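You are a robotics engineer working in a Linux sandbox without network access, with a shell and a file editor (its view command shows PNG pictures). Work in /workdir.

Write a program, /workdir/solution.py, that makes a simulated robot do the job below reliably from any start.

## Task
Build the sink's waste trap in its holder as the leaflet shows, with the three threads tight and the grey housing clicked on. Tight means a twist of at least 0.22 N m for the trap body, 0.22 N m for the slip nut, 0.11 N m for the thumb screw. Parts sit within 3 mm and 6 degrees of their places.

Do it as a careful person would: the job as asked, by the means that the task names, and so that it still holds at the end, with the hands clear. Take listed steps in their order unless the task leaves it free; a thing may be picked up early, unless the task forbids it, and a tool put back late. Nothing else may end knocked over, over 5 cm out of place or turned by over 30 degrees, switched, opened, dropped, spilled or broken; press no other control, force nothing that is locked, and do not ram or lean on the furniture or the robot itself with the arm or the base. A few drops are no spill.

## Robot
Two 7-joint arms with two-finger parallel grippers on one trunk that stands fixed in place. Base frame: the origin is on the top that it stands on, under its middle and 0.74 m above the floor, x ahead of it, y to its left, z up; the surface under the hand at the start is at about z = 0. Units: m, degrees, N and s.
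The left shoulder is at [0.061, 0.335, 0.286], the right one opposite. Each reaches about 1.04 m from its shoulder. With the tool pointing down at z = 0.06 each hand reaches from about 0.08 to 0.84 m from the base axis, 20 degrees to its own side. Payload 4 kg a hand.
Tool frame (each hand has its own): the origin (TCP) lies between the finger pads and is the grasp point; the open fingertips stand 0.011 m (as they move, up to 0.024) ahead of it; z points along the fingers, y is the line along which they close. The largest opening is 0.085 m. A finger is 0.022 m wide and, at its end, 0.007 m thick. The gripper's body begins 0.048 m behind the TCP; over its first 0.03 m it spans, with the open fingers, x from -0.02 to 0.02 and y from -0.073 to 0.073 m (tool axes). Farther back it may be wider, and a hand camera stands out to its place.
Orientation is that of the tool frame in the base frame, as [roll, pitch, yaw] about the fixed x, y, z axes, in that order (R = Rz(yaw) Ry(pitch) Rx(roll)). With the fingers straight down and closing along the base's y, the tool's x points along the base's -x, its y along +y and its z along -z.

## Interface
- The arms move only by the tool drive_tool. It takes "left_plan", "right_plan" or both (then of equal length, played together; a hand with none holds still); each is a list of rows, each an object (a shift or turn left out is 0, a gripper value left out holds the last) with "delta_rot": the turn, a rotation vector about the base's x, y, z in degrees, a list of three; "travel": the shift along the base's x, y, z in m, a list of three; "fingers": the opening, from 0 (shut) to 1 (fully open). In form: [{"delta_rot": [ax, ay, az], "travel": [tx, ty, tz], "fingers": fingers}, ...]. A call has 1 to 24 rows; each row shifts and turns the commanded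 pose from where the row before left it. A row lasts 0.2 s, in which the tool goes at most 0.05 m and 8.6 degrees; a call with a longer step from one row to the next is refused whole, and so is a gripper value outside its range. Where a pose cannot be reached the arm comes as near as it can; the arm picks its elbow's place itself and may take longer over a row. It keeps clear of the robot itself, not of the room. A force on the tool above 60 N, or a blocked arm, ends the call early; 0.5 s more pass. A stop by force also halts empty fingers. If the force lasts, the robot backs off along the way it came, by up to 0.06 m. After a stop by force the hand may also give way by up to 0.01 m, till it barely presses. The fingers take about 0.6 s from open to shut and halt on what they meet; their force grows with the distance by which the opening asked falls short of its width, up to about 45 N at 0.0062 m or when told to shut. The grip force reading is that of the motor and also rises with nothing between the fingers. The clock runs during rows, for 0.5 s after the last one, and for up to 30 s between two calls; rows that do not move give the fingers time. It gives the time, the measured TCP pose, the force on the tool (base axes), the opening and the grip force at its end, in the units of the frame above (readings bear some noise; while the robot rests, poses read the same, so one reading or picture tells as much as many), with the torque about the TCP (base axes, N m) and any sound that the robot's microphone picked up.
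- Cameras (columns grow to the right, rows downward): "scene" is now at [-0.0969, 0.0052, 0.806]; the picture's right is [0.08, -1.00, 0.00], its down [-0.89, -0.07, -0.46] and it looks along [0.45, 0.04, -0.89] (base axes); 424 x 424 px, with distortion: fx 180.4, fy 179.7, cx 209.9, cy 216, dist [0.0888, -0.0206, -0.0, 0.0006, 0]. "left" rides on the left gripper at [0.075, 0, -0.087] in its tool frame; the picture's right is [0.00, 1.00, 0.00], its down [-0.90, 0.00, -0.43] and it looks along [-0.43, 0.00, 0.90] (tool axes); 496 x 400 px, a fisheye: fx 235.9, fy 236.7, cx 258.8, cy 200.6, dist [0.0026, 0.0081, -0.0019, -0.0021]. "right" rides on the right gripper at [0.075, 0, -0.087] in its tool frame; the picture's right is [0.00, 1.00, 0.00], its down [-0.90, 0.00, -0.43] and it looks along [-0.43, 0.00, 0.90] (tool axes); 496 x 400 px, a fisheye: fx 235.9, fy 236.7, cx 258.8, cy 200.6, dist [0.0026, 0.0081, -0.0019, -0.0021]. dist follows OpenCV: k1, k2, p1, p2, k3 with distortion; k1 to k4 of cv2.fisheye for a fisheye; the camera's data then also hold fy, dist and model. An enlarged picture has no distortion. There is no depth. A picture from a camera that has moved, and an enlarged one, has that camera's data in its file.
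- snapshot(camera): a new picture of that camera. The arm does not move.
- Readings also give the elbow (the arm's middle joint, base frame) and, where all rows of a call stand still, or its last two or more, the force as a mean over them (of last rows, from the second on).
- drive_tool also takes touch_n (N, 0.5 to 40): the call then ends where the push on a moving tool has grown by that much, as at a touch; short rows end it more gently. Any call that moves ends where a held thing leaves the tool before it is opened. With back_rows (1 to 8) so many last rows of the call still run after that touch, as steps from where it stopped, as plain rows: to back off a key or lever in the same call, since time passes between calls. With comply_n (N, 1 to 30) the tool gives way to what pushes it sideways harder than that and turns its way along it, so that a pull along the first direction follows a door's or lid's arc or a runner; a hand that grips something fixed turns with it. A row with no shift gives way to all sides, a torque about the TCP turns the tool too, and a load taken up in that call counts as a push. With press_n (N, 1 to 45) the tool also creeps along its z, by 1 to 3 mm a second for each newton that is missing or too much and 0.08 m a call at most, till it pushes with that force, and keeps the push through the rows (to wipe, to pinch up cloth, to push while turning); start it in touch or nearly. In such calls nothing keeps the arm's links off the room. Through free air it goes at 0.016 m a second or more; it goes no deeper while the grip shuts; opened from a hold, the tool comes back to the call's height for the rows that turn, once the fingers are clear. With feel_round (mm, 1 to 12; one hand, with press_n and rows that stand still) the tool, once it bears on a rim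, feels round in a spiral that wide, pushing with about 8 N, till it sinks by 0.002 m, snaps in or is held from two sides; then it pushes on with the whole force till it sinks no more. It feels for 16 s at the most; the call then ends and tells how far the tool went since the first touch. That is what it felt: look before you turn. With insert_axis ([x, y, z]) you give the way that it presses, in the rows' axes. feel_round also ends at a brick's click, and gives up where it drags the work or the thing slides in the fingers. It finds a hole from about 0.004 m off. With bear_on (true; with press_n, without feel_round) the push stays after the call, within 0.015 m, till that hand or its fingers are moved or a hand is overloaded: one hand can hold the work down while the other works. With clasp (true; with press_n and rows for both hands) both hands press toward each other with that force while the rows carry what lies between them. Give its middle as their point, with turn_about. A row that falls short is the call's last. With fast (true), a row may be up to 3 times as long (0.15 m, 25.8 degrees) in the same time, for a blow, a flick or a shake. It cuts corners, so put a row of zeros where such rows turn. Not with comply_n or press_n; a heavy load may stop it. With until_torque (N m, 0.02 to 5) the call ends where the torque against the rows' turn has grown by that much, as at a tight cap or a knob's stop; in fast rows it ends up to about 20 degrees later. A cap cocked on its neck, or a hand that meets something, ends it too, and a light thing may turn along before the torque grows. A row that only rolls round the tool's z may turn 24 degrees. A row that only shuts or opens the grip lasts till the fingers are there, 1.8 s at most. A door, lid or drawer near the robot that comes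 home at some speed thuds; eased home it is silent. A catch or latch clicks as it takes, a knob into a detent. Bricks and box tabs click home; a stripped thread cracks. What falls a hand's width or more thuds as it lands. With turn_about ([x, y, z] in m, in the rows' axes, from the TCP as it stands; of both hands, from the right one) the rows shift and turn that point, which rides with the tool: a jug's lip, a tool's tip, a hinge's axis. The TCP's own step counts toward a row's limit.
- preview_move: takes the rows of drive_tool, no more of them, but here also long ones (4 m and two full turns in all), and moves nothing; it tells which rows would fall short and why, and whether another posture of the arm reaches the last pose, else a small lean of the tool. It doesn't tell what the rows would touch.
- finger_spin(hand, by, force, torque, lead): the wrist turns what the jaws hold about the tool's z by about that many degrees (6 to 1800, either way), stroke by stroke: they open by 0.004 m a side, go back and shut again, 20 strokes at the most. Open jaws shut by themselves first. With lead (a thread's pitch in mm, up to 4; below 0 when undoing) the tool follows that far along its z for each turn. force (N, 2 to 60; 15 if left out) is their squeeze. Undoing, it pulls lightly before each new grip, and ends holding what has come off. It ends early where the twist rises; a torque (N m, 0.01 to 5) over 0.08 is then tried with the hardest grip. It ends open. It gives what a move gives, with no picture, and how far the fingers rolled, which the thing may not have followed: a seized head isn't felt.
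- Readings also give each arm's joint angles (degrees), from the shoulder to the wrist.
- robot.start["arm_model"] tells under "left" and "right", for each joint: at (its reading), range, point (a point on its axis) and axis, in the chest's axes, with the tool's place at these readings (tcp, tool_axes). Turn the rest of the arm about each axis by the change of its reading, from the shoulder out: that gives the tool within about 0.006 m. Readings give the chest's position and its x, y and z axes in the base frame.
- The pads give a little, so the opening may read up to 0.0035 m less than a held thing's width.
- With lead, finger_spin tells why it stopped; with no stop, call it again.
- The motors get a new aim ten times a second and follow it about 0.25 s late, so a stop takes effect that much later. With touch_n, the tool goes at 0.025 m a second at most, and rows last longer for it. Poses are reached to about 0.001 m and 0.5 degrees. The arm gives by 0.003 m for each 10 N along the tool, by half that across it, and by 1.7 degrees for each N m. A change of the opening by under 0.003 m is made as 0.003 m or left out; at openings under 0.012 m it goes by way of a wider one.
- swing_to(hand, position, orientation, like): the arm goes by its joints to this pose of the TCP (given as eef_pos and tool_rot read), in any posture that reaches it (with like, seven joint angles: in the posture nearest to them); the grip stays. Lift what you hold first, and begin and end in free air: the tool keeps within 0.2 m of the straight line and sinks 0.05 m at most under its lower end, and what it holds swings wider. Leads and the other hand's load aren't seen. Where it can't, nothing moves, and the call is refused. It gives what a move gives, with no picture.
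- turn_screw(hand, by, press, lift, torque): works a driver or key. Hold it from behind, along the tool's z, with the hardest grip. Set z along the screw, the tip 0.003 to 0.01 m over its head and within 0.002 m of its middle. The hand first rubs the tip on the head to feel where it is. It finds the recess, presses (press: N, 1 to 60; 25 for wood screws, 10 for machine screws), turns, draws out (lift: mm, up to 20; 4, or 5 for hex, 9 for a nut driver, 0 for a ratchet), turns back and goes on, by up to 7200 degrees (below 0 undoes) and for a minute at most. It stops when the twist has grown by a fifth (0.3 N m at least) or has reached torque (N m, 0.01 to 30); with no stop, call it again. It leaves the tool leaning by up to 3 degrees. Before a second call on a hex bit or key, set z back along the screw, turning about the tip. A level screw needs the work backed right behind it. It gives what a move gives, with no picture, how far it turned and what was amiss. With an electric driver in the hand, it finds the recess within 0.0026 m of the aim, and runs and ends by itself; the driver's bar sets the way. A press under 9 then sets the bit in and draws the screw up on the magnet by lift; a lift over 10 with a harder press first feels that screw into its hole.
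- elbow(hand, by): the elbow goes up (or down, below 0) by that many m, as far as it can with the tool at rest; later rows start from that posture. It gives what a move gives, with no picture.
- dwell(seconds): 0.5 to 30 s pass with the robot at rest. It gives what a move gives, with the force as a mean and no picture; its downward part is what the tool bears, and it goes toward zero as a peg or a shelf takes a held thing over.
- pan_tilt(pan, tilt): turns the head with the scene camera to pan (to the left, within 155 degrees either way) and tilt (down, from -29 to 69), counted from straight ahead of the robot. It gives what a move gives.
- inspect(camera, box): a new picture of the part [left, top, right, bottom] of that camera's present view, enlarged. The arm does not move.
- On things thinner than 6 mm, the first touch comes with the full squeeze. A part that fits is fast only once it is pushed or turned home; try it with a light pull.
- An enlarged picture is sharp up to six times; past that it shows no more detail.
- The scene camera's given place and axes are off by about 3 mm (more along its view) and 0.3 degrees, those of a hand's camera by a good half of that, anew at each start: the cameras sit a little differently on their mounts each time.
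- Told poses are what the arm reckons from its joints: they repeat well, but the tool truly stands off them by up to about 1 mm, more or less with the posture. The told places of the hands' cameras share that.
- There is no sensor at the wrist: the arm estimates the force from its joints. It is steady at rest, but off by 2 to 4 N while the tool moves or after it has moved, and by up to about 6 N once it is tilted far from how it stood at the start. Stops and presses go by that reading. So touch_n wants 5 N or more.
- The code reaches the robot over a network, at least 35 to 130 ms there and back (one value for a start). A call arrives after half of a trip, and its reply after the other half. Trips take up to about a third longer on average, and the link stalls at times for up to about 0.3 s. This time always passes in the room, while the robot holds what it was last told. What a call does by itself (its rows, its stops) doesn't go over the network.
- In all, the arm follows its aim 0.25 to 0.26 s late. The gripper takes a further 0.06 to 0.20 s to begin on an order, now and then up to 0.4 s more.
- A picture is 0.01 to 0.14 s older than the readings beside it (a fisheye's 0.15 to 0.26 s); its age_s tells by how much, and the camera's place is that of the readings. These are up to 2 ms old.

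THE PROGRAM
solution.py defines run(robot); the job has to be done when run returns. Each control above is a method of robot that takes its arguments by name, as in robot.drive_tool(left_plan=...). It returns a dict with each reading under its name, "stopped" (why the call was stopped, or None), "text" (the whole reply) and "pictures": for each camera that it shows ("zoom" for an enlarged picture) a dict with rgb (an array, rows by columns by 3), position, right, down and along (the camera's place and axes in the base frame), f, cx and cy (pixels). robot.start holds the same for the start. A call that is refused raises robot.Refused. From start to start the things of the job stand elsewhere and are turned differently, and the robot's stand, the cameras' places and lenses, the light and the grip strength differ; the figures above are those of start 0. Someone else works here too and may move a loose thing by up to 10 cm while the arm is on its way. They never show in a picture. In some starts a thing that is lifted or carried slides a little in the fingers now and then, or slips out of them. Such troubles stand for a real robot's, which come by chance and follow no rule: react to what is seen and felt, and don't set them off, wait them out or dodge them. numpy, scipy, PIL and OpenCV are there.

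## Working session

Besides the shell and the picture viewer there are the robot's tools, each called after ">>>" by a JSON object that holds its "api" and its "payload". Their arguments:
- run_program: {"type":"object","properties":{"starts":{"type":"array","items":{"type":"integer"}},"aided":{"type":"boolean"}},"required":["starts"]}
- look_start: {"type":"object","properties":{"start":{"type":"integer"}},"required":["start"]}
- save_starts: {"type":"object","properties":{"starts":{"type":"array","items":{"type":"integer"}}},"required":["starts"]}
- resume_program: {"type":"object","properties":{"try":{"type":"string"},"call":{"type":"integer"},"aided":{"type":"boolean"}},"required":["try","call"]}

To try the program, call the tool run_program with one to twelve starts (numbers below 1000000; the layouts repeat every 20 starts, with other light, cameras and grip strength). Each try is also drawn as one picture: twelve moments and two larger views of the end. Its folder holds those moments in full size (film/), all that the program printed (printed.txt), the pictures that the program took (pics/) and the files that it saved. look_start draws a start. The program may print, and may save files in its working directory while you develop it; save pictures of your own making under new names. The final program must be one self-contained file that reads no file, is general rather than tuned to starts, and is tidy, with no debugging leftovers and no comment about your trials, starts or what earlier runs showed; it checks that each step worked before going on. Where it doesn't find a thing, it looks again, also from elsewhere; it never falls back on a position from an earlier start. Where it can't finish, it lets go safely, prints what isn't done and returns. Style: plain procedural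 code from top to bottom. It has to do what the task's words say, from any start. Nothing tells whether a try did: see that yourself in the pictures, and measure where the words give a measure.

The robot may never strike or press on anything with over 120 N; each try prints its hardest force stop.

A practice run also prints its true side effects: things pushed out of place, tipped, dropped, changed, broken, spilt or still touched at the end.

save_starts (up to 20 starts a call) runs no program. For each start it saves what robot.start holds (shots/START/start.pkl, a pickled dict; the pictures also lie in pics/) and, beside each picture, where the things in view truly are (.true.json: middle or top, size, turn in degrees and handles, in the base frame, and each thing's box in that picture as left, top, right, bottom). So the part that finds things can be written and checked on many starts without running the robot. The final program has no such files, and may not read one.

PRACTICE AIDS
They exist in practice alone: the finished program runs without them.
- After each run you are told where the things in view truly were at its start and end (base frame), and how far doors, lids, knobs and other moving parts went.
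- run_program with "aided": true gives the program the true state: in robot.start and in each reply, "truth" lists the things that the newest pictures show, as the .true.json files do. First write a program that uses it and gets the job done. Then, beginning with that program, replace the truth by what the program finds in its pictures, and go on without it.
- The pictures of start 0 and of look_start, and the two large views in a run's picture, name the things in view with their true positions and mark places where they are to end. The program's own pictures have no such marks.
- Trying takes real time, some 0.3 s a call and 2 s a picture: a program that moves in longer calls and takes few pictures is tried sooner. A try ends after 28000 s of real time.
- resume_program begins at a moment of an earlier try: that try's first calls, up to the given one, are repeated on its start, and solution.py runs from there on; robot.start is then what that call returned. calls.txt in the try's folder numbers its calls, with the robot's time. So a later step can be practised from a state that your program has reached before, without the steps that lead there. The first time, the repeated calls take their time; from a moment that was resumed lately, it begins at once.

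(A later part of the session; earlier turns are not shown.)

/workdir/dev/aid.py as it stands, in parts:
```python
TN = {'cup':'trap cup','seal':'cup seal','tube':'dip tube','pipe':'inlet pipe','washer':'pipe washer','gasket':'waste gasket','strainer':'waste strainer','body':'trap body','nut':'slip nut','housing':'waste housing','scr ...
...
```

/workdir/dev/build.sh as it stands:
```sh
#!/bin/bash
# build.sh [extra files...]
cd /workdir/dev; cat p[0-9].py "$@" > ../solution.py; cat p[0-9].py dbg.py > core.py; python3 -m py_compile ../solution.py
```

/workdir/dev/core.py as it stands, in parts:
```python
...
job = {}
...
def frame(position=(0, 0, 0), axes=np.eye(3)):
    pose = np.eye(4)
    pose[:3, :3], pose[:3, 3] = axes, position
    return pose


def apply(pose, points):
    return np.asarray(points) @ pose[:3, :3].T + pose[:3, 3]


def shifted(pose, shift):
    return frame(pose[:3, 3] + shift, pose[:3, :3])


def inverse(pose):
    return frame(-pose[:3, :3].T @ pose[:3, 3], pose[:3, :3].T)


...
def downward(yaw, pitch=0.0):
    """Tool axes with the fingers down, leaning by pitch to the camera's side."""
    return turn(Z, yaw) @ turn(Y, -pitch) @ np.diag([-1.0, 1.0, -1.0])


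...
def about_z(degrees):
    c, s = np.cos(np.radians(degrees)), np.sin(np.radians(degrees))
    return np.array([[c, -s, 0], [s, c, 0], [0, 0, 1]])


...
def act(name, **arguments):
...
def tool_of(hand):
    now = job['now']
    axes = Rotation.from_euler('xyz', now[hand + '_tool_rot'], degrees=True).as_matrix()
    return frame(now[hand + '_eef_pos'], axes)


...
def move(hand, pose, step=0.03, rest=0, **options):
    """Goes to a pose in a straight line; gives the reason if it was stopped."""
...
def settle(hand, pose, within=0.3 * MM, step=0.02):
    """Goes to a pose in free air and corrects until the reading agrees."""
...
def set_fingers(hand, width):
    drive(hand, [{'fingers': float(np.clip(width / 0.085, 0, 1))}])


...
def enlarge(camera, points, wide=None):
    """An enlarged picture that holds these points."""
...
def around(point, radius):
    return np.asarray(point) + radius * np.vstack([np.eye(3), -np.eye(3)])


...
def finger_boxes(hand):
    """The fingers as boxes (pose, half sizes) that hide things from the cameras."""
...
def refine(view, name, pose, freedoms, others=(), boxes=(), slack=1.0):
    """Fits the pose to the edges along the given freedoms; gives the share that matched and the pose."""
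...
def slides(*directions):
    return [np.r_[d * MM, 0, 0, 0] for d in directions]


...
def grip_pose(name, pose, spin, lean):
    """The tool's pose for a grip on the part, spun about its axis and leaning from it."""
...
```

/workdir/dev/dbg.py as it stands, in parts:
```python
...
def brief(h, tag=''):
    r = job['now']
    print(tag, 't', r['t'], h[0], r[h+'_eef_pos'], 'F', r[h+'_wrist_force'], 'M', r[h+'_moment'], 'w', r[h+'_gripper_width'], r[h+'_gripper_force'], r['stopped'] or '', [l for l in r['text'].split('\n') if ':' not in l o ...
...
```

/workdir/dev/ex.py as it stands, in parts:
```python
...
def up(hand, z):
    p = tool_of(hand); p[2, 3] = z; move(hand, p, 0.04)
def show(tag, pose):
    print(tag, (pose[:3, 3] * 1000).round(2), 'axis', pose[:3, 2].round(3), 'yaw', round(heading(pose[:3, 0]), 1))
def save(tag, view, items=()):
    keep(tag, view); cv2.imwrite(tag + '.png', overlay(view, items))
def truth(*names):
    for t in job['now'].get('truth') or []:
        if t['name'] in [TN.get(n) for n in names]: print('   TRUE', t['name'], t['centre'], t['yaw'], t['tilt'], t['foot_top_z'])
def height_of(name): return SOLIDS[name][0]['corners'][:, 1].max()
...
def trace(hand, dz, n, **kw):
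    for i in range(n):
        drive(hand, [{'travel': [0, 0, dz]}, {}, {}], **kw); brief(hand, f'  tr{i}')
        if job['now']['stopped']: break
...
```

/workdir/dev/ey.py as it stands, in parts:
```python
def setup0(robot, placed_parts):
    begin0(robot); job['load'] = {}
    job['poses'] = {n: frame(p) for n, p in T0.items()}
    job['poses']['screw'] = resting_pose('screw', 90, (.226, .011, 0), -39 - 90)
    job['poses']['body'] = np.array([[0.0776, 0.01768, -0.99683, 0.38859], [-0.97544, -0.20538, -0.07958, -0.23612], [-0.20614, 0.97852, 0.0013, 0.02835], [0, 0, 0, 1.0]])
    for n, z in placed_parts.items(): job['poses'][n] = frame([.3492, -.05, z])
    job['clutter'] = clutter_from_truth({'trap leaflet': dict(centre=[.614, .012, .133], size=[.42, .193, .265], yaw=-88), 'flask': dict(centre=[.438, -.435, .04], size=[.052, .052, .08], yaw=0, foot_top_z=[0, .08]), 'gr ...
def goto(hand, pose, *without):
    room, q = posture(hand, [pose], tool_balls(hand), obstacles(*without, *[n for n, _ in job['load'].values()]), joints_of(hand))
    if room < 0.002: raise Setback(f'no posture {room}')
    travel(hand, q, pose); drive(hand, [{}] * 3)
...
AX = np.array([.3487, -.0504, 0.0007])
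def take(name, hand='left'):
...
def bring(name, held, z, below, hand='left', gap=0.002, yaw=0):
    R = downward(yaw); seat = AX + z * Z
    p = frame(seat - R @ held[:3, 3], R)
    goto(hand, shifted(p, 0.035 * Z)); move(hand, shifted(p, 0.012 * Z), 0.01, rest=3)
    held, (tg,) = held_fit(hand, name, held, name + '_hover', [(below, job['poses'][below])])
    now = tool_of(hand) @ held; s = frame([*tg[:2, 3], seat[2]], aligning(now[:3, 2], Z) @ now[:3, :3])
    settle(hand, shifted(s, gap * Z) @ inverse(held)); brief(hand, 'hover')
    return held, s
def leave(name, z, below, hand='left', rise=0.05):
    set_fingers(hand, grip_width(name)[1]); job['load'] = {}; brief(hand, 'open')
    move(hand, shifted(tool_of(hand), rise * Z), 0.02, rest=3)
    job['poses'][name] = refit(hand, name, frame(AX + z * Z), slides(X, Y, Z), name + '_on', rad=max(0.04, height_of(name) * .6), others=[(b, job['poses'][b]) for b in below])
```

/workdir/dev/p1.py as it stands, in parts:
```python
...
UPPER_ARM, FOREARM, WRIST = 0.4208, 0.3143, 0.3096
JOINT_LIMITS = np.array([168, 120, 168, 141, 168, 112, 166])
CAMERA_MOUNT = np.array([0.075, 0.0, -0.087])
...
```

```bash
cd /workdir/dev; cat dbg.py ex.py aid.py ey.py e20.py
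```

```text
import pickle
np.set_printoptions(precision=4, suppress=True, linewidth=170)
def begin(robot):
    job.update(robot=robot, now=robot.start, mount={c: np.eye(4) for c in (*HANDS, 'scene')}, lens={})
    for hand in HANDS:
        lens = view_of(robot.start['pictures'][hand], hand)
        lens['on_tool'] = inverse(tool_of(hand)) @ lens['told']
        job['lens'][hand] = lens
def keep(name, view):
    v = {k: x for k, x in view.items() if isinstance(k, str)}; v['rgb'] = v['rgb'].astype(np.uint8)
    v['now'] = {k: x for k, x in job['now'].items() if k not in ('pictures', 'text')}
    pickle.dump(v, open(name + '.pkl', 'wb'))
def load(f):
    v = pickle.load(open(f, 'rb')); v['rgb'] = v['rgb'].astype(np.float32); return v
def brief(h, tag=''):
    r = job['now']
    print(tag, 't', r['t'], h[0], r[h+'_eef_pos'], 'F', r[h+'_wrist_force'], 'M', r[h+'_moment'], 'w', r[h+'_gripper_width'], r[h+'_gripper_force'], r['stopped'] or '', [l for l in r['text'].split('\n') if ':' not in l or not l.startswith(('t:','left','right','chest','head'))])
def overlay(view, items, scale=1):
    im = cv2.resize(np.ascontiguousarray(view['rgb'][:, :, ::-1]).astype(np.uint8), None, fx=scale, fy=scale, interpolation=cv2.INTER_CUBIC)
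    for name, pose, others, boxes in items:
        p, w = visible_edges(view, name, pose, others, boxes, 2 * MM)
        for u in (project(view, apply(pose, p)) + .5) * scale - .5: cv2.circle(im, tuple(int(round(x * 8)) for x in u), 6, (0, 255, 0), -1, cv2.LINE_AA, 3)
    return im

# ---- experiment helpers (start 0)
PARK = np.array([-75, 10, 0, 95, 0, 75, 0.])
M0 = {'left': np.array([[0.9999982, -0.0013752, -0.0013212, -0.0004818], [0.0013742, 0.9999988, -0.0007644, -0.0008282], [0.0013222, 0.0007626, 0.9999988, 0.0035402], [0.0, 0.0, 0.0, 1.0]]), 'right': np.array([[0.9999951, 0.000431, 0.0031108, -0.0008168], [-0.0004309, 0.9999999, -4.44e-05, 0.0001034], [-0.0031108, 4.31e-05, 0.9999952, 0.001527], [0.0, 0.0, 0.0, 1.0]])}
TN = {'cup':'trap cup','seal':'cup seal','tube':'dip tube','pipe':'inlet pipe','washer':'pipe washer','gasket':'waste gasket','strainer':'waste strainer','body':'trap body','nut':'slip nut','housing':'waste housing','screw':'thumb screw','block':'screw block'}
T0 = {'cup':(.138,-.062,0),'seal':(.265,.089,.009),'tube':(.24,-.087,0),'pipe':(.341,.14,0),'washer':(.35,.086,.009),'gasket':(.435,.083,.009),'strainer':(.439,-.132,0),'nut':(.173,.11,0),'housing':(.451,.243,0),'block':(.288,.265,0),'holder':(.3487,-.05,0)}
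LENS = {'left': {'told': [[-0.0008876905381432661, 0.9023602368361656, 0.43098168752568544, 0.3681], [0.9999986151684854, 0.001407716810998754, -0.0008876905381434985, 0.1226], [-0.0014077168109988825, 0.43098030269417087, -0.9023602368361656, 0.3375], [0.0, 0.0, 0.0, 1.0]], 'pose': [[-0.0008876905381432661, 0.9023602368361656, 0.43098168752568544, 0.3681], [0.9999986151684854, 0.001407716810998754, -0.0008876905381434985, 0.1226], [-0.0014077168109988825, 0.43098030269417087, -0.9023602368361656, 0.3375], [0.0, 0.0, 0.0, 1.0]], 'camera': 'left', 'f': [235.9, 236.7], 'middle': [258.8, 200.6], 'model': 'fisheye', 'dist': [0.0026, 0.0081, -0.0019, -0.0021], 'on_tool': [[-0.0008576367627989955, -0.9023613193913607, -0.43097948179172757, 0.0751012818788806], [0.9999986413953587, -0.00016720025068495657, -0.0016398937505350307, -0.0006689246212516764], [0.00140771681099876, -0.43098030269417087, 0.9023602368361656, -0.08759999999999998], [0.0, 0.0, 0.0, 1.0]]}, 'right': {'told': [[0.0006674291369003875, 0.9016850107400455, 0.43239298785372504, 0.4213], [0.9999996456223611, -0.0008236810672669799, 0.0001740823133608016, -0.2215], [0.0005131213303064819, 0.43239271843571075, -0.9016852409517838, 0.3332], [0.0, 0.0, 0.0, 1.0]], 'pose': [[0.0006674291369003875, 0.9016850107400455, 0.43239298785372504, 0.4213], [0.9999996456223611, -0.0008236810672669799, 0.0001740823133608016, -0.2215], [0.0005131213303064819, 0.43239271843571075, -0.9016852409517838, 0.3332], [0.0, 0.0, 0.0, 1.0]], 'camera': 'right', 'f': [235.9, 236.7], 'middle': [258.8, 200.6], 'model': 'fisheye', 'dist': [0.0026, 0.0081, -0.0019, -0.0021], 'on_tool': [[-0.0006683236855609915, -0.9024383046722806, -0.43081859245356574, 0.07504804189604608], [0.9999990160669341, -7.176037228472635e-05, -0.0014009695260145923, -0.00014792713444466976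], [0.0012333728613725067, -0.43081910485802427, 0.902437464692549, -0.08713150707483605], [0.0, 0.0, 0.0, 1.0]]}}
def begin0(robot):
    job.update(robot=robot, now=robot.start, mount={'scene': np.eye(4), **M0}, lens={})
    if 'left_joint angles' not in robot.start: act('dwell', seconds=0.5)
    for h in HANDS:
        job['lens'][h] = {k: (np.array(v) if isinstance(v, list) else v) for k, v in LENS[h].items()}
        job['lens'][h]['rgb'] = np.zeros((400, 496, 3))
def go(hand, pose):
    q = solve_arm(hand, pose, near=joints_of(hand))
    if q is None:
        for sw in (20, -20, 40, -40):
            q = solve_arm(hand, pose, sw, near=joints_of(hand))
            if q is not None: break
    if q is None: raise Setback(f'no ik {pose[:3,3]}')
    swing(hand, q, pose); drive(hand, [{}] * 3)
def up(hand, z):
    p = tool_of(hand); p[2, 3] = z; move(hand, p, 0.04)
def show(tag, pose):
    print(tag, (pose[:3, 3] * 1000).round(2), 'axis', pose[:3, 2].round(3), 'yaw', round(heading(pose[:3, 0]), 1))
def save(tag, view, items=()):
    keep(tag, view); cv2.imwrite(tag + '.png', overlay(view, items))
def truth(*names):
    for t in job['now'].get('truth') or []:
        if t['name'] in [TN.get(n) for n in names]: print('   TRUE', t['name'], t['centre'], t['yaw'], t['tilt'], t['foot_top_z'])
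def height_of(name): return SOLIDS[name][0]['corners'][:, 1].max()
def look(hand, name, pose, yaw=0, hh=0.15, tag=None, others=(), dx=0, free=None):
    R = downward(yaw); top = apply(pose, [0, 0, height_of(name)]); cam = top + [0, 0, hh] - about_z(yaw) @ [dx, 0, 0]
    go(hand, frame(cam - R @ CAMERA_MOUNT, R))
    v = enlarge(hand, around(top, 0.04)); b = finger_boxes(hand)
    s, p = best_shift(v, name, pose, lattice(X, Y, 8 * MM, MM), 0.8, others, b)
    q, p = refine(v, name, p, free or slides(X, Y), others, b)
    show(f'look {name} {s:.2f} {q:.2f}', p); truth(name); save(tag or name + '_look', v, [(name, p, others, b)])
    return p
def held_fit(hand, name, guess, tag, extra=()):
    tool = tool_of(hand); p = tool @ guess; b = finger_boxes(hand)
    v = enlarge(hand, np.vstack([around(p[:3, 3], 0.034), around(apply(p, [0, 0, height_of(name)]), 0.034)] + [around(apply(e, [0, 0, height_of(n)]), 0.032) for n, e in extra]))
    q, p = refine(v, name, p, slides(X, Y, Z) + tilts(X, Y), (), b, 1.5)
    show(f'held {name} {q:.2f} in tool', inverse(tool) @ p); show('   world', p); truth(name)
    items = [(name, p, (), b)]; out = []
    for n, e in extra:
        q2, e2 = refine(v, n, e, slides(X, Y), [(name, p)], b, 1.5); show(f'   target {n} {q2:.2f}', e2); items.append((n, e2, [(name, p)], b)); out.append(e2)
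    save(tag, v, items)
    return inverse(tool) @ p, out
def pick(hand, name, pose, yaw, ztip, d, opening=None):
    w = opening or min(0.085, d + 0.025)
    set_fingers(hand, w)
    g = frame(pose[:3, 3] + [0, 0, ztip + tip_reach(d)], downward(yaw))
    go(hand, shifted(g, [0, 0, 0.09])); settle(hand, g); set_fingers(hand, d - 0.008); brief(hand, 'grip ' + name)
    rel = inverse(tool_of(hand)) @ pose
    return rel
def hover(hand, rel, target, gap, yaw=None):
    """tool pose that puts the held part at target + gap"""
    return shifted(target, [0, 0, gap]) @ inverse(rel)
def trace(hand, dz, n, **kw):
    for i in range(n):
        drive(hand, [{'travel': [0, 0, dz]}, {}, {}], **kw); brief(hand, f'  tr{i}')
        if job['now']['stopped']: break
def ring_pick(hand, name, pose, yaw, ztip, side=1):
    c = SOLIDS[name][0]['corners']; r = (c[:, 0].min() + c[:, 0].max()) / 2
    R = downward(yaw); set_fingers(hand, 0.016)
    g = frame(pose[:3, 3] * [1, 1, 0] + side * r * R[:, 1] + [0, 0, ztip + tip_reach(0.004)], R)
    go(hand, shifted(g, [0, 0, 0.11])); settle(hand, g); brief(hand, 'at ring'); set_fingers(hand, 0); brief(hand, 'grip ' + name)
    return inverse(tool_of(hand)) @ pose
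def lying(name, at, head, roll, z):
    R = about_z(head) @ about_y(90) @ about_z(roll)
    return frame(np.array([at[0], at[1], z]) - R[:, 2] * height_of(name) / 2, R)
def find_lying(hand, name, at, z, rolls, yaw=0, hh=0.2, rad=0.06):
    R = downward(yaw); top = np.array([at[0], at[1], z]); cam = top + [0, 0, hh]
    go(hand, frame(cam - R @ CAMERA_MOUNT, R))
    v = enlarge(hand, around(top, rad)); b = finger_boxes(hand)
    res = [best_shift(v, name, lying(name, at, a, r, z), lattice(X, Y, 24 * MM if name == 'body' else 8 * MM, 2 * MM), 1.2, (), b) for a in range(0, 360, 10) for r in rolls]
    res.sort(key=lambda r: -r[0]); print([round(r[0], 2) for r in res[:6]]); p = res[0][1]
    free = slides(X, Y) + tilts(Z) + (tilts(p[:3, 2]) if name == 'body' else [])
    q, p = refine(v, name, p, free, (), b, 2.5); q, p = refine(v, name, p, free, (), b, 1)
    show(f'lying {name} {q:.2f}', p); print(p[:3, 0]); save(name + '_lying', v, [(name, p, (), b)]); truth(name)
    return p
def place(hand, name, rel, seat, top_gap, yaw, below, steps, tag=None, **kw):
    """seat: position of the part's origin where it first meets the target"""
    rel = rel.copy()
    R = downward(yaw); off = R @ rel[:3, 3]
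    go(hand, frame(seat - off + [0, 0, 0.06], R)); settle(hand, frame(seat - off + [0, 0, 0.015], R))
    rel, ex = held_fit(hand, name, rel, (tag or name) + '_hover', below)
    now = tool_of(hand) @ rel
    s = frame(seat, aligning(now[:3, 2], Z) @ now[:3, :3])
    settle(hand, hover(hand, rel, s, top_gap)); brief(hand, 'hover')
    for dz, n in steps: trace(hand, dz, n, **kw)
    return rel

TN = {'cup':'trap cup','seal':'cup seal','tube':'dip tube','pipe':'inlet pipe','washer':'pipe washer','gasket':'waste gasket','strainer':'waste strainer','body':'trap body','nut':'slip nut','housing':'waste housing','screw':'thumb screw','block':'screw block'}
def clutter_from_truth(T):
    posts = []
    for n, t in T.items():
        if n in TN.values(): continue
        c = np.array(t['centre']); R = about_z(t['yaw']); sx, sy, sz = t['size']
        if 'leaflet' in n:
            for a in np.arange(-sx / 2, sx / 2 + .01, .02):
                for b in np.arange(0.01, sy, .02):
                    p = c + R @ [a, -sy / 2 + b, 0]; posts.append((p[0], p[1], .014, min(sz, (b + .012) * 1.45)))
            continue
        if max(sx, sy) > 0.6: continue
        r = min(sx, sy, 0.04) / 2
        for a in np.linspace(-sx / 2 + r, sx / 2 - r, int(sx / r)):
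            for b in np.linspace(-sy / 2 + r, sy / 2 - r, int(sy / r)):
                p = c + R @ [a, b, 0]; posts.append((p[0], p[1], r * 1.2, t['foot_top_z'][1]))
    return np.array(posts)
def setup0(robot, placed_parts):
    begin0(robot); job['load'] = {}
    job['poses'] = {n: frame(p) for n, p in T0.items()}
    job['poses']['screw'] = resting_pose('screw', 90, (.226, .011, 0), -39 - 90)
    job['poses']['body'] = np.array([[0.0776, 0.01768, -0.99683, 0.38859], [-0.97544, -0.20538, -0.07958, -0.23612], [-0.20614, 0.97852, 0.0013, 0.02835], [0, 0, 0, 1.0]])
    for n, z in placed_parts.items(): job['poses'][n] = frame([.3492, -.05, z])
    job['clutter'] = clutter_from_truth({'trap leaflet': dict(centre=[.614, .012, .133], size=[.42, .193, .265], yaw=-88), 'flask': dict(centre=[.438, -.435, .04], size=[.052, .052, .08], yaw=0, foot_top_z=[0, .08]), 'grate': dict(centre=[.378, -.355, .04], size=[.042, .064, .014], yaw=-86, foot_top_z=[0, .014]), 'x': dict(centre=[.26, -.4, .04], size=[.05, .12, .014], yaw=0, foot_top_z=[0, .03])})
def goto(hand, pose, *without):
    room, q = posture(hand, [pose], tool_balls(hand), obstacles(*without, *[n for n, _ in job['load'].values()]), joints_of(hand))
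    if room < 0.002: raise Setback(f'no posture {room}')
    travel(hand, q, pose); drive(hand, [{}] * 3)
def refit(hand, name, pose, free, tag, rad=0.055, others=(), slack=2.0):
    v = enlarge(hand, around(middle_of(name, pose), rad)); b = finger_boxes(hand)
    q, p = refine(v, name, pose, free, others, b, slack); q, p = refine(v, name, p, free, others, b, 1)
    show(f'refit {name} {q:.2f}', p); truth(name); save(tag, v, [(name, p, others, b)]); return p
def regrip(name):
    hand, spin, lean, q, target = plan_regrip(name); print('regrip', hand, spin, lean, target[:3, 3])
    w, wo = grip_width(name); pose = job['poses'][name]
    set_fingers(hand, wo); travel(hand, q, backed(grip_pose(name, pose, spin, lean))); drive(hand, [{}] * 3)
    pose = refit(hand, name, pose, slides(X, Y) + (tilts(Z) if abs(pose[2, 2]) < .5 else []) + (tilts(pose[:3, 2]) if name == 'body' and abs(pose[2, 2]) < .5 else []), name + '_pre')
    g = grip_pose(name, pose, spin, lean); settle(hand, g); brief(hand, 'at'); set_fingers(hand, w - 0.008); brief(hand, 'grip')
    held = inverse(tool_of(hand)) @ pose; job['load'][hand] = name, held
    move(hand, shifted(tool_of(hand), 0.05 * Z), rest=2)
    p = refit(hand, name, tool_of(hand) @ held, slides(X, Y, Z) + tilts(X, Y, Z), name + '_lifted'); held = inverse(tool_of(hand)) @ p
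    room, target, q = put_down_option(hand, name, held, [target], ['block'] * (name == 'screw')); print(room)
    travel(hand, q, shifted(target, 0.04 * Z) @ inverse(held)); drive(hand, [{}] * 3)
    p = refit(hand, name, tool_of(hand) @ held, slides(X, Y, Z) + tilts(X, Y, Z), name + '_turned'); held = inverse(tool_of(hand)) @ p
    return hand, held, target
AX = np.array([.3487, -.0504, 0.0007])
def take(name, hand='left'):
    pose = job['poses'][name]; w, wo = grip_width(name)
    room, hand, spin, lean, q = grip_options(name, pose, (0,), [hand])[0]; print('take', name, room, spin)
    set_fingers(hand, wo); travel(hand, q, backed(grip_pose(name, pose, spin, 0))); drive(hand, [{}] * 3)
    pose = refit(hand, name, pose, slides(X, Y, Z), name + '_pre', rad=max(0.036, height_of(name) * .55))
    if name not in RINGS: pose[2, 3] = job['poses'][name][2, 3]
    settle(hand, grip_pose(name, pose, spin, 0)); brief(hand, 'at'); set_fingers(hand, max(0, w - 0.008)); brief(hand, 'grip')
    held = inverse(tool_of(hand)) @ pose; job['load'][hand] = name, held
    print(move(hand, shifted(tool_of(hand), 0.05 * Z), 0.015, rest=2))
    return held
def bring(name, held, z, below, hand='left', gap=0.002, yaw=0):
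    R = downward(yaw); seat = AX + z * Z
    p = frame(seat - R @ held[:3, 3], R)
    goto(hand, shifted(p, 0.035 * Z)); move(hand, shifted(p, 0.012 * Z), 0.01, rest=3)
    held, (tg,) = held_fit(hand, name, held, name + '_hover', [(below, job['poses'][below])])
    now = tool_of(hand) @ held; s = frame([*tg[:2, 3], seat[2]], aligning(now[:3, 2], Z) @ now[:3, :3])
    settle(hand, shifted(s, gap * Z) @ inverse(held)); brief(hand, 'hover')
    return held, s
def leave(name, z, below, hand='left', rise=0.05):
    set_fingers(hand, grip_width(name)[1]); job['load'] = {}; brief(hand, 'open')
    move(hand, shifted(tool_of(hand), rise * Z), 0.02, rest=3)
    job['poses'][name] = refit(hand, name, frame(AX + z * Z), slides(X, Y, Z), name + '_on', rad=max(0.04, height_of(name) * .6), others=[(b, job['poses'][b]) for b in below])
def run(robot):
    setup0(robot, {'cup': .012, 'seal': .0573, 'tube': .037, 'body': .061}); h = 'left'
    job['poses']['body'] = frame(AX + .061 * Z, about_z(39))
    up('right', 0.22)
    held = take('pipe')
    held, s = bring('pipe', held, .143, 'body')
    trace(h, -0.004, 16, touch_n=6)
    z = (tool_of(h) @ held)[2, 3]; print('pipe z', z)
    leave('pipe', z, ['body']); top = job['poses']['pipe'][2, 3] + .096
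    held = take('washer')
    held, s = bring('washer', held, top, 'pipe', gap=0.003)
    trace(h, -0.001, 3, touch_n=6)
    leave('washer', .143, ['body', 'pipe'], rise=0.02)
```

```bash
cd /workdir/dev; cat >> ey.py <<'EOF'
def true_pose(name):
    for t in job['now'].get('truth') or []:
        if t['name'] == TN[name]: return t
def bring3(name, held, z, below, hand='left', gap=0.002, yaw=0, high=0.012):
    R = downward(yaw); seat = AX + z * Z
    p = frame(seat - R @ held[:3, 3], R)
    goto(hand, shifted(p, 0.035 * Z)); move(hand, shifted(p, high * Z), 0.01, rest=3)
    tool = tool_of(hand); pp = tool @ held; b = finger_boxes(hand); e = job['poses'][below]
    v = enlarge(hand, np.vstack([around(pp[:3, 3], 0.034), around(apply(e, [0, 0, height_of(below)]), 0.032)]))
    q, pp = refine(v, name, pp, slides(X, Y, Z), (), b, 1.5); show(f'held {name} {q:.2f}', pp); truth(name)
    q2, e2 = refine(v, below, e, slides(X, Y), [(name, pp)], b, 1.5); show(f'   target {below} {q2:.2f}', e2); truth(below)
    save(name + '_hover', v, [(name, pp, (), b), (below, e2, [(name, pp)], b)])
    held = inverse(tool) @ pp
    s = frame([*e2[:2, 3], seat[2]], pp[:3, :3])
    settle(hand, shifted(s, gap * Z) @ inverse(held)); brief(hand, 'hover')
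    return held, s
EOF
cat > e21.py <<'EOF'
def run(robot):
    setup0(robot, {'cup': .012, 'seal': .0573, 'tube': .037, 'body': .061}); h = 'left'
    job['poses']['body'] = frame(AX + .061 * Z, about_z(39))
    up('right', 0.22)
    held = take('pipe')
    held, s = bring('pipe', held, .143, 'body')
    trace(h, -0.02, 4, touch_n=6)
    z = (tool_of(h) @ held)[2, 3]; print('pipe z', z)
    leave('pipe', .097, ['body']); top = .193
    held = take('washer')
    held, s = bring3('washer', held, top, 'pipe', gap=0.003)
    trace(h, -0.001, 3, touch_n=6)
    act('snapshot', camera='left'); truth('washer')
    leave('washer', .143, ['body', 'pipe'], rise=0.02)
EOF
./build.sh dbg.py ex.py aid.py ey.py e21.py; ls ../runs | tail -5
```

```text
022_start0
023_start0
024_start0
025_start0
026_start0
```

>>> {"api": "resume_program", "payload": {"try": "021_start0", "call": 223, "aided": true}}

```text
start 0: the program ran to its end; ended at 559 s after 57 calls; force stops 0; side effects: none; picture: runs/027_start0/film.png
truly, at the start (base frame, m): trap cup middle [0.138, -0.062, 0.031], turned -163.0 degrees; cup seal middle [0.265, 0.089, 0.011], turned -92.0 degrees; dip tube middle [0.24, -0.087, 0.03], turned 105.0 degrees; inlet pipe middle [0.341, 0.14, 0.048], turned -9.0 degrees; pipe washer middle [0.35, 0.086, 0.012], turned -92.0 degrees; waste gasket middle [0.435, 0.083, 0.011], turned -92.0 degrees; waste strainer middle [0.439, -0.132, 0.006], turned 93.0 degrees; trap body middle [0.347, -0.256, 0.025], turned -86.0 degrees; slip nut middle [0.173, 0.11, 0.012], turned 148.0 degrees; waste housing middle [0.451, 0.243, 0.023], turned -177.0 degrees; thumb screw middle [0.226, 0.011, 0.01], turned -39.0 degrees; trap leaflet middle [0.614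, 0.012, 0.133], turned -88.0 degrees; seal rest middle [0.35, 0.086, 0.005], turned -92.0 degrees; soap grate middle [0.378, -0.355, 0.007], turned -86.0 degrees; short flask middle [0.438, -0.435, 0.04], turned -90.0 degrees; screw block middle [0.288, 0.265, 0.011], turned -90.0 degrees
truly, at the end (base frame, m): trap cup middle [0.348, -0.05, 0.043], turned 88.0 degrees; cup seal middle [0.348, -0.05, 0.059], turned -95.0 degrees; inlet pipe middle [0.347, -0.05, 0.145], turned -69.0 degrees; pipe washer middle [0.348, -0.051, 0.146], turned -126.0 degrees; waste gasket middle [0.435, 0.083, 0.011], turned -92.0 degrees; waste strainer middle [0.439, -0.132, 0.006], turned 93.0 degrees; trap body middle [0.361, -0.04, 0.102], turned 39.0 degrees; slip nut middle [0.173, 0.11, 0.012], turned 148.0 degrees; waste housing middle [0.451, 0.243, 0.023], turned -177.0 degrees; thumb screw middle [0.226, 0.011, 0.01], turned -39.0 degrees; seal rest middle [0.35, 0.086, 0.005], turned -92.0 degrees; trap leaflet middle [0.614, 0.012, 0.133], turned -88.0 degrees; stone stand middle [0.323, -0.632, 0.011], turned -90.0 degrees; screw block middle [0.288, 0.265, 0.011], turned -90.0 degrees; soap grate middle [0.378, -0.355, 0.007], turned -86.0 degrees; black pump head middle [0.265, -0.36, 0.009], turned -90.0 degrees
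 -50.86 155.77] axis [ 0.001 -0.012  1.   ] yaw -59.9
   TRUE inlet pipe [0.349, -0.051, 0.203] -69.0 1 [0.155, 0.251]
   target body 0.64 [347.98 -50.79  61.7 ] axis [0. 0. 1.] yaw 39.0
hover t 515.3 l [0.3472, -0.0498, 0.2378] F [-0.7, -0.2, 1.7] M [0.09, -0.06, -0.1] w 0.0314 44.2  []
  tr0 t 517.0 l [0.347, -0.0499, 0.2177] F [-1.0, -0.2, -0.4] M [0.11, -0.16, -0.02] w 0.0314 43.6  []
  tr1 t 518.8 l [0.3465, -0.0501, 0.1975] F [-0.8, -0.4, -0.6] M [0.06, -0.12, -0.02] w 0.0314 43.8  []
  tr2 t 520.1 l [0.3471, -0.0499, 0.1898] F [-1.1, 0.0, 0.9] M [0.17, -0.08, 0.04] w 0.0314 44.1 stopped in row 1 (left hand): the force on the tool changed by as much as was asked; the commanded pose now lies on the row's line, as far along as the tool got ["stopped in row 1 (left hand): the force on the tool changed by as much as was asked; the commanded pose now lies on the row's line, as far along as the tool got"]
pipe z 0.09757335274014557
open t 521.3 l [0.3471, -0.0499, 0.1897] F [-1.2, -0.2, 0.1] M [0.14, -0.06, 0.04] w 0.0525 0.1  []
refit pipe 0.82 [347.89 -51.2   97.48] axis [0. 0. 1.] yaw 0.0
   TRUE inlet pipe [0.347, -0.05, 0.145] -69.0 0 [0.097, 0.193]
take washer 0.025 45
refit washer 0.89 [350.56  85.05   9.47] axis [0. 0. 1.] yaw 0.0
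   TRUE pipe washer [0.35, 0.086, 0.012] -92.0 0 [0.009, 0.015]
at t 536.2 l [0.3378, 0.0977, 0.0341] F [-1.4, -1.7, -0.1] M [0.27, -0.07, 0.04] w 0.0144 0.0  []
grip t 537.6 l [0.3377, 0.0979, 0.0333] F [0.1, -1.4, -0.7] M [0.37, 0.15, -0.08] w 0.007 44.7  []
None
held washer 0.77 [349.72 -48.79 205.78] axis [ 0.009 -0.009  1.   ] yaw -45.2
   TRUE pipe washer [0.349, -0.048, 0.209] -135.0 2 [0.205, 0.212]
   target pipe 0.69 [347.85 -51.08  97.48] axis [0. 0. 1.] yaw 0.0
   TRUE inlet pipe [0.347, -0.05, 0.145] -69.0 0 [0.097, 0.193]
hover t 552.6 l [0.3472, -0.0339, 0.2201] F [-0.8, 0.9, -1.9] M [0.01, -0.1, -0.06] w 0.007 44.7  []
  tr0 t 553.8 l [0.3471, -0.0339, 0.22] F [-0.7, 0.9, -1.9] M [0.0, -0.08, -0.05] w 0.007 45.0  []
  tr1 t 554.9 l [0.3472, -0.034, 0.219] F [-0.7, -0.5, 0.1] M [0.22, -0.1, -0.08] w 0.007 45.3  []
  tr2 t 556.1 l [0.3472, -0.0342, 0.218] F [-0.9, -1.5, -0.1] M [0.4, -0.22, -0.03] w 0.007 44.5  []
   TRUE pipe washer [0.347, -0.051, 0.197] -135.0 2 [0.193, 0.201]
open t 557.6 l [0.3473, -0.0342, 0.218] F [-0.9, -1.5, -0.1] M [0.4, -0.21, -0.03] w 0.0152 0.1  []
refit washer 0.75 [346.22 -51.   147.3 ] axis [0. 0. 1.] yaw 0.0
   TRUE pipe washer [0.348, -0.051, 0.146] -126.0 0 [0.143, 0.149]
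```

```bash
cd /workdir/dev; tail -3 ../runs/027_start0/calls.txt | cut -c1-200; cat > e22.py <<'EOF'
def spin(h, **kw):
    r = act('finger_spin', hand=h, **kw); brief(h, 'spin'); print('   rolled', r.get('fingers rolled'), r.get('strokes'))
def run(robot):
    setup0(robot, {'cup': .012, 'seal': .0573, 'tube': .037, 'body': .061, 'pipe': .097, 'washer': .143}); h = 'left'
    job['poses']['body'] = frame(AX + .061 * Z, about_z(39))
    up(h, 0.28)
    held = take('nut')
    held, s = bring('nut', held, .193, 'pipe')
    trace(h, -0.02, 5, touch_n=6)
    z = (tool_of(h) @ held)[2, 3]; print('nut z', z)
    act('snapshot', camera='left'); truth('nut', 'washer')
    set_fingers(h, 0.062); job['load'] = {}
    act('snapshot', camera='left'); truth('nut', 'washer')
    g = frame([*s[:2, 3], tool_of(h)[2, 3]], downward(0)); settle(h, g)
    for i in range(3):
        spin(h, by=360, force=20, torque=0.35, lead=2)
        act('snapshot', camera='left'); truth('nut', 'washer', 'body', 'pipe')
        if job['now']['stopped']: break
EOF
./build.sh dbg.py ex.py aid.py ey.py e22.py
```

```text
278 557.6 s drive_tool
279 558.9 s drive_tool
280 559.0 s inspect
```

>>> {"api": "resume_program", "payload": {"try": "027_start0", "call": 280, "aided": true}}

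```text
start 0: the program crashed; ended at 560 s after 1 calls; force stops 0; side effects: none; picture: runs/028_start0/film.png
truly, at the start (base frame, m): trap cup middle [0.138, -0.062, 0.031], turned -163.0 degrees; cup seal middle [0.265, 0.089, 0.011], turned -92.0 degrees; dip tube middle [0.24, -0.087, 0.03], turned 105.0 degrees; inlet pipe middle [0.341, 0.14, 0.048], turned -9.0 degrees; pipe washer middle [0.35, 0.086, 0.012], turned -92.0 degrees; waste gasket middle [0.435, 0.083, 0.011], turned -92.0 degrees; waste strainer middle [0.439, -0.132, 0.006], turned 93.0 degrees; trap body middle [0.347, -0.256, 0.025], turned -86.0 degrees; slip nut middle [0.173, 0.11, 0.012], turned 148.0 degrees; waste housing middle [0.451, 0.243, 0.023], turned -177.0 degrees; thumb screw middle [0.226, 0.011, 0.01], turned -39.0 degrees; trap leaflet middle [0.614, 0.012, 0.133], turned -88.0 degrees; seal rest middle [0.35, 0.086, 0.005], turned -92.0 degrees; soap grate middle [0.378, -0.355, 0.007], turned -86.0 degrees; short flask middle [0.438, -0.435, 0.04], turned -90.0 degrees; screw block middle [0.288, 0.265, 0.011], turned -90.0 degrees
truly, at the end (base frame, m): trap cup middle [0.348, -0.05, 0.043], turned 88.0 degrees; cup seal middle [0.348, -0.05, 0.059], turned -95.0 degrees; inlet pipe middle [0.347, -0.05, 0.145], turned -69.0 degrees; pipe washer middle [0.348, -0.051, 0.146], turned -126.0 degrees; waste gasket middle [0.435, 0.083, 0.011], turned -92.0 degrees; waste strainer middle [0.439, -0.132, 0.006], turned 93.0 degrees; trap body middle [0.361, -0.04, 0.102], turned 39.0 degrees; slip nut middle [0.173, 0.11, 0.012], turned 148.0 degrees; waste housing middle [0.451, 0.243, 0.023], turned -177.0 degrees; thumb screw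 middle [0.226, 0.011, 0.01], turned -39.0 degrees; seal rest middle [0.35, 0.086, 0.005], turned -92.0 degrees; trap leaflet middle [0.614, 0.012, 0.133], turned -88.0 degrees; stone stand middle [0.323, -0.632, 0.011], turned -90.0 degrees; black collar middle [0.258, -0.435, 0.013], turned -90.0 degrees; screw block middle [0.288, 0.265, 0.011], turned -90.0 degrees; tall flask middle [0.438, -0.835, 0.055], turned -90.0 degrees
Traceback (most recent call last):
  File "solution.py", line 1104, in run
    held = take('nut')
  File "solution.py", line 1062, in take
    room, hand, spin, lean, q = grip_options(name, pose, (0,), [hand])[0]; print('take', name, room, spin)
                                ~~~~~~~~~~~~~~~~~~~~~~~~~~~~~~~~~~~~~~^^^
IndexError: list index out of range
```

```bash
cd /workdir; cut -c1-230 runs/028_start0/printed.txt
```

```text
Traceback (most recent call last):
  File "solution.py", line 1104, in run
    held = take('nut')
  File "solution.py", line 1062, in take
    room, hand, spin, lean, q = grip_options(name, pose, (0,), [hand])[0]; print('take', name, room, spin)
                                ~~~~~~~~~~~~~~~~~~~~~~~~~~~~~~~~~~~~~~^^^
IndexError: list index out of range
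```

```bash
cd /workdir/dev; sed -i 's/JOINT_LIMITS = np.array(\[168, 120, 168, 141/JOINT_LIMITS = np.array([168, 120, 168, 143/' p1.py; cat > e22.py <<'EOF'
def spin(h, **kw):
    r = act('finger_spin', hand=h, **kw); brief(h, 'spin'); print('   rolled', r.get('fingers rolled'), r.get('strokes'))
def run(robot):
    setup0(robot, {'cup': .012, 'seal': .0573, 'tube': .037, 'body': .061, 'pipe': .097, 'washer': .143}); h = 'right'
    job['poses']['body'] = frame(AX + .061 * Z, about_z(39))
    up('left', 0.28)
    held = take('nut', h)
    held, s = bring('nut', held, .193, 'pipe', h)
    trace(h, -0.02, 5, touch_n=6)
    z = (tool_of(h) @ held)[2, 3]; print('nut z', z)
    act('snapshot', camera=h); truth('nut', 'washer')
    set_fingers(h, 0.062); job['load'] = {}
    act('snapshot', camera=h); truth('nut', 'washer')
    g = frame([*s[:2, 3], tool_of(h)[2, 3]], downward(0)); settle(h, g)
    for i in range(3):
        spin(h, by=360, force=20, torque=0.35, lead=2)
        act('snapshot', camera=h); truth('nut', 'washer', 'body', 'pipe')
        if job['now']['stopped']: break
EOF
./build.sh dbg.py ex.py aid.py ey.py e22.py
```

```text
(no output)
```

>>> {"api": "resume_program", "payload": {"try": "027_start0", "call": 280, "aided": true}}

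```text
start 0: the program ran to its end; ended at 710 s after 43 calls; force stops 0; side effects: none; picture: runs/029_start0/film.png
truly, at the start (base frame, m): trap cup middle [0.138, -0.062, 0.031], turned -163.0 degrees; cup seal middle [0.265, 0.089, 0.011], turned -92.0 degrees; dip tube middle [0.24, -0.087, 0.03], turned 105.0 degrees; inlet pipe middle [0.341, 0.14, 0.048], turned -9.0 degrees; pipe washer middle [0.35, 0.086, 0.012], turned -92.0 degrees; waste gasket middle [0.435, 0.083, 0.011], turned -92.0 degrees; waste strainer middle [0.439, -0.132, 0.006], turned 93.0 degrees; trap body middle [0.347, -0.256, 0.025], turned -86.0 degrees; slip nut middle [0.173, 0.11, 0.012], turned 148.0 degrees; waste housing middle [0.451, 0.243, 0.023], turned -177.0 degrees; thumb screw middle [0.226, 0.011, 0.01], turned -39.0 degrees; trap leaflet middle [0.614, 0.012, 0.133], turned -88.0 degrees; seal rest middle [0.35, 0.086, 0.005], turned -92.0 degrees; soap grate middle [0.378, -0.355, 0.007], turned -86.0 degrees; short flask middle [0.438, -0.435, 0.04], turned -90.0 degrees; screw block middle [0.288, 0.265, 0.011], turned -90.0 degrees
truly, at the end (base frame, m): trap cup middle [0.348, -0.05, 0.043], turned 88.0 degrees; cup seal middle [0.348, -0.049, 0.059], turned -95.0 degrees; inlet pipe middle [0.348, -0.05, 0.145], turned -68.0 degrees; pipe washer middle [0.348, -0.05, 0.146], turned -129.0 degrees; waste gasket middle [0.435, 0.083, 0.011], turned -92.0 degrees; waste strainer middle [0.439, -0.132, 0.006], turned 93.0 degrees; trap body middle [0.361, -0.039, 0.102], turned 39.0 degrees; slip nut middle [0.348, -0.05, 0.143], turned 172.0 degrees; waste housing middle [0.451, 0.243, 0.023], turned -177.0 degrees; thumb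 screw middle [0.226, 0.011, 0.01], turned -39.0 degrees; seal rest middle [0.35, 0.086, 0.005], turned -92.0 degrees; trap leaflet middle [0.614, 0.012, 0.133], turned -88.0 degrees; bamboo tray middle [0.308, 0.75, 0.018], turned -90.0 degrees; soap grate middle [0.378, -0.355, 0.007], turned -86.0 degrees; black pump head middle [0.265, -0.36, 0.009], turned -90.0 degrees; screw block middle [0.288, 0.265, 0.011], turned -90.0 degrees
 world [349.59 -51.51 205.07] axis [-0.002 -0.006  1.   ] yaw 15.4
   TRUE slip nut [0.349, -0.052, 0.218] 163.0 0 [0.206, 0.23]
   target pipe 0.61 [347.49 -49.73  97.  ] axis [0. 0. 1.] yaw 0.0
hover t 605.4 r [0.3478, -0.0498, 0.2226] F [0.2, -1.9, -1.4] M [0.01, -0.06, 0.25] w 0.0496 43.9  []
  tr0 t 607.2 r [0.3473, -0.0499, 0.2024] F [-0.9, -1.8, 1.4] M [0.24, -0.24, 0.25] w 0.0496 44.1  []
  tr1 t 609.0 r [0.3468, -0.0495, 0.1818] F [-1.6, -0.6, -0.9] M [0.14, -0.4, 0.22] w 0.0496 43.9  []
  tr2 t 610.3 r [0.3474, -0.0495, 0.1736] F [-0.7, -1.0, -0.1] M [0.05, -0.18, 0.05] w 0.0496 44.1 stopped in row 1 (right hand): the force on the tool changed by as much as was asked; the commanded pose now lies on the row's line, as far along as the tool got ["stopped in row 1 (right hand): the force on the tool changed by as much as was asked; the commanded pose now lies on the row's line, as far along as the tool got"]
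nut z 0.14687288119481218
   TRUE pipe washer [0.347, -0.051, 0.146] -127.0 0 [0.143, 0.149]
   TRUE slip nut [0.347, -0.051, 0.159] 163.0 0 [0.147, 0.171]
   TRUE pipe washer [0.348, -0.05, 0.146] -127.0 0 [0.143, 0.149]
   TRUE slip nut [0.348, -0.05, 0.147] 164.0 0 [0.135, 0.159]
spin t 641.2 r [0.3485, -0.0483, 0.172] F [-1.4, -1.8, 1.7] M [0.26, -0.28, 0.1] w 0.0736 0.0  ['fingers rolled: 360.0', 'strokes: 3']
   rolled 360.0 3
   TRUE inlet pipe [0.348, -0.049, 0.145] -69.0 0 [0.097, 0.193]
   TRUE pipe washer [0.348, -0.05, 0.146] -128.0 0 [0.143, 0.149]
   TRUE trap body [0.361, -0.04, 0.102] 38.0 0 [0.061, 0.143]
   TRUE slip nut [0.348, -0.05, 0.145] 167.0 0 [0.133, 0.157]
spin t 677.4 r [0.3481, -0.048, 0.179] F [-1.2, -1.7, 0.5] M [0.32, -0.34, 0.1] w 0.0314 45.2 the grip shut on nothing ['fingers rolled: 321.0', 'strokes: 3', 'stopped: the grip shut on nothing']
   rolled 321.0 3
   TRUE inlet pipe [0.347, -0.05, 0.145] -68.0 1 [0.097, 0.193]
   TRUE pipe washer [0.348, -0.051, 0.146] -127.0 0 [0.143, 0.149]
   TRUE trap body [0.361, -0.04, 0.102] 39.0 0 [0.061, 0.143]
   TRUE slip nut [0.348, -0.05, 0.143] 173.0 0 [0.131, 0.155]
spin t 710.0 r [0.3481, -0.0487, 0.179] F [-0.8, -0.3, 0.2] M [-0.07, -0.38, 0.19] w 0.0477 0.1  ['fingers rolled: 360.0', 'strokes: 3']
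   rolled 360.0 3
   TRUE inlet pipe [0.348, -0.05, 0.145] -68.0 0 [0.097, 0.193]
   TRUE pipe washer [0.348, -0.05, 0.146] -129.0 0 [0.143, 0.149]
   TRUE trap body [0.361, -0.039, 0.102] 39.0 0 [0.061, 0.143]
   TRUE slip nut [0.348, -0.05, 0.143] 172.0 0 [0.131, 0.155]
```

```bash
cd /workdir/dev; tail -1 ../runs/029_start0/calls.txt; cat > e23.py <<'EOF'
def spin(h, **kw):
    r = act('finger_spin', hand=h, **kw); brief(h, 'spin'); print('   rolled', r.get('fingers rolled'), r.get('strokes'))
def run(robot):
    setup0(robot, {'cup': .012, 'seal': .0573, 'tube': .037, 'body': .061, 'pipe': .097, 'washer': .143, 'nut': .131}); h = 'right'
    job['poses']['body'] = frame(AX + .061 * Z, about_z(39))
    set_fingers(h, 0.064)
    g = grip_pose('nut', frame([.3478, -.0498, .131]), 0, 0); settle(h, g)
    for i in range(3):
        spin(h, by=360, force=20, torque=0.35, lead=2)
        act('snapshot', camera=h); truth('nut', 'washer', 'body', 'pipe')
        if job['now']['stopped']: break
    spin(h, by=90, force=20, torque=0.45, lead=2)
    act('snapshot', camera=h); truth('nut', 'washer', 'body', 'pipe')
    up(h, 0.27); job['poses']['nut'][2, 3] = .129
    h = 'left'
    held = take('housing', h)
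    held, s = bring('housing', held, .193, 'pipe', h)
    trace(h, -0.004, 8, touch_n=8)
    act('snapshot', camera=h); truth('housing', 'pipe')
EOF
./build.sh dbg.py ex.py aid.py ey.py e23.py
```

```text
323 710.1 s snapshot
```

>>> {"api": "resume_program", "payload": {"try": "029_start0", "call": 323, "aided": true}}

```text
start 0: the program ran to its end; ended at 852 s after 47 calls; force stops 0; side effects: trap bowl is still touched; picture: runs/030_start0/film.png
truly, at the start (base frame, m): trap cup middle [0.138, -0.062, 0.031], turned -163.0 degrees; cup seal middle [0.265, 0.089, 0.011], turned -92.0 degrees; dip tube middle [0.24, -0.087, 0.03], turned 105.0 degrees; inlet pipe middle [0.341, 0.14, 0.048], turned -9.0 degrees; pipe washer middle [0.35, 0.086, 0.012], turned -92.0 degrees; waste gasket middle [0.435, 0.083, 0.011], turned -92.0 degrees; waste strainer middle [0.439, -0.132, 0.006], turned 93.0 degrees; trap body middle [0.347, -0.256, 0.025], turned -86.0 degrees; slip nut middle [0.173, 0.11, 0.012], turned 148.0 degrees; waste housing middle [0.451, 0.243, 0.023], turned -177.0 degrees; thumb screw middle [0.226, 0.011, 0.01], turned -39.0 degrees; trap leaflet middle [0.614, 0.012, 0.133], turned -88.0 degrees; seal rest middle [0.35, 0.086, 0.005], turned -92.0 degrees; soap grate middle [0.378, -0.355, 0.007], turned -86.0 degrees; short flask middle [0.438, -0.435, 0.04], turned -90.0 degrees; screw block middle [0.288, 0.265, 0.011], turned -90.0 degrees
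truly, at the end (base frame, m): trap cup middle [0.348, -0.05, 0.043], turned 88.0 degrees; inlet pipe middle [0.349, -0.051, 0.145], turned -67.0 degrees; pipe washer middle [0.348, -0.05, 0.146], turned -128.0 degrees; waste gasket middle [0.435, 0.083, 0.011], turned -92.0 degrees; waste strainer middle [0.439, -0.132, 0.006], turned 93.0 degrees; trap body middle [0.361, -0.04, 0.102], turned 39.0 degrees; slip nut middle [0.348, -0.05, 0.141], turned 142.0 degrees; waste housing middle [0.349, -0.051, 0.198], turned 65.0 degrees; thumb screw middle [0.226, 0.011, 0.01], turned -39.0 degrees; seal rest middle [0.35, 0.086, 0.005], turned -92.0 degrees; trap leaflet middle [0.614, 0.012, 0.133], turned -88.0 degrees; stone stand middle [0.323, -0.632, 0.011], turned -90.0 degrees; soap grate middle [0.378, -0.355, 0.007], turned -86.0 degrees; black pump head middle [0.265, -0.36, 0.009], turned -90.0 degrees; screw block middle [0.288, 0.265, 0.011], turned -90.0 degrees; black collar middle [0.258, -0.435, 0.013], turned -90.0 degrees
ed for']
   rolled 2.0 2
   TRUE inlet pipe [0.348, -0.049, 0.145] -67.0 0 [0.097, 0.193]
   TRUE pipe washer [0.348, -0.05, 0.146] -128.0 0 [0.143, 0.149]
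   TRUE trap body [0.361, -0.039, 0.102] 39.0 0 [0.061, 0.143]
   TRUE slip nut [0.348, -0.05, 0.141] 147.0 0 [0.129, 0.153]
spin t 798.9 r [0.3478, -0.048, 0.155] F [-0.8, -1.6, -0.2] M [0.19, -0.29, 0.1] w 0.0733 0.0 the twist at the wrist rose to the torque asked for ['fingers rolled: 3.0', 'strokes: 2', 'stopped: the twist at the wrist rose to the torque asked for']
   rolled 3.0 2
   TRUE inlet pipe [0.348, -0.05, 0.145] -67.0 0 [0.097, 0.193]
   TRUE pipe washer [0.348, -0.05, 0.146] -128.0 0 [0.143, 0.149]
   TRUE trap body [0.361, -0.039, 0.102] 39.0 0 [0.061, 0.143]
   TRUE slip nut [0.348, -0.05, 0.141] 142.0 0 [0.129, 0.153]
take housing 0.025 120
refit housing 0.82 [451.38 242.56   0.44] axis [0. 0. 1.] yaw 0.0
   TRUE waste housing [0.451, 0.243, 0.023] -177.0 0 [0.0, 0.046]
at t 823.1 l [0.4507, 0.243, 0.0512] F [-1.4, -0.6, -1.4] M [0.09, -0.17, 0.19] w 0.0777 0.0  []
grip t 824.8 l [0.4507, 0.243, 0.0514] F [-1.0, -0.1, -1.2] M [-0.01, -0.1, 0.17] w 0.0577 43.7  []
None
held housing 0.76 in tool [-0.7  -0.95 51.63] axis [ 0.001  0.003 -1.   ] yaw -60.1
   world [349.7  -50.66 205.37] axis [-0.001  0.003  1.   ] yaw -120.2
   TRUE waste housing [0.349, -0.05, 0.228] 65.0 0 [0.205, 0.251]
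   target pipe 0.59 [348.6 -50.7  97. ] axis [0. 0. 1.] yaw 0.0
hover t 842.4 l [0.3478, -0.0495, 0.247] F [1.7, -1.7, 0.1] M [0.44, 0.36, -0.03] w 0.0573 42.9  []
  tr0 t 843.5 l [0.3485, -0.0496, 0.2428] F [-1.3, 0.4, 1.0] M [0.13, -0.12, -0.11] w 0.0573 42.4  []
  tr1 t 844.7 l [0.3482, -0.0497, 0.2393] F [-1.8, -0.9, -0.3] M [0.37, -0.26, -0.07] w 0.0573 42.4  []
  tr2 t 845.9 l [0.3484, -0.0498, 0.2346] F [-1.3, -2.7, 1.6] M [0.57, -0.13, -0.1] w 0.0573 43.0  []
  tr3 t 847.1 l [0.3484, -0.0499, 0.2311] F [-1.0, -0.9, 1.1] M [0.4, -0.04, -0.06] w 0.0573 42.7  []
  tr4 t 848.2 l [0.3483, -0.0497, 0.2278] F [-0.5, -0.4, 1.4] M [0.25, -0.15, 0.01] w 0.0573 42.5  []
  tr5 t 849.4 l [0.349, -0.0504, 0.2277] F [-0.1, 0.1, 7.5] M [0.35, 0.14, 0.08] w 0.0573 42.4  []
  tr6 t 850.6 l [0.3489, -0.0505, 0.2275] F [-1.7, 0.9, 14.3] M [0.38, 0.06, 0.0] w 0.0573 42.8  []
  tr7 t 851.8 l [0.3488, -0.0507, 0.2265] F [-2.9, 1.8, 18.7] M [0.48, -0.06, 0.06] w 0.0573 43.1  ['heard: snap']
   TRUE inlet pipe [0.349, -0.051, 0.145] -67.0 0 [0.097, 0.193]
   TRUE waste housing [0.349, -0.051, 0.198] 65.0 0 [0.175, 0.221]
```

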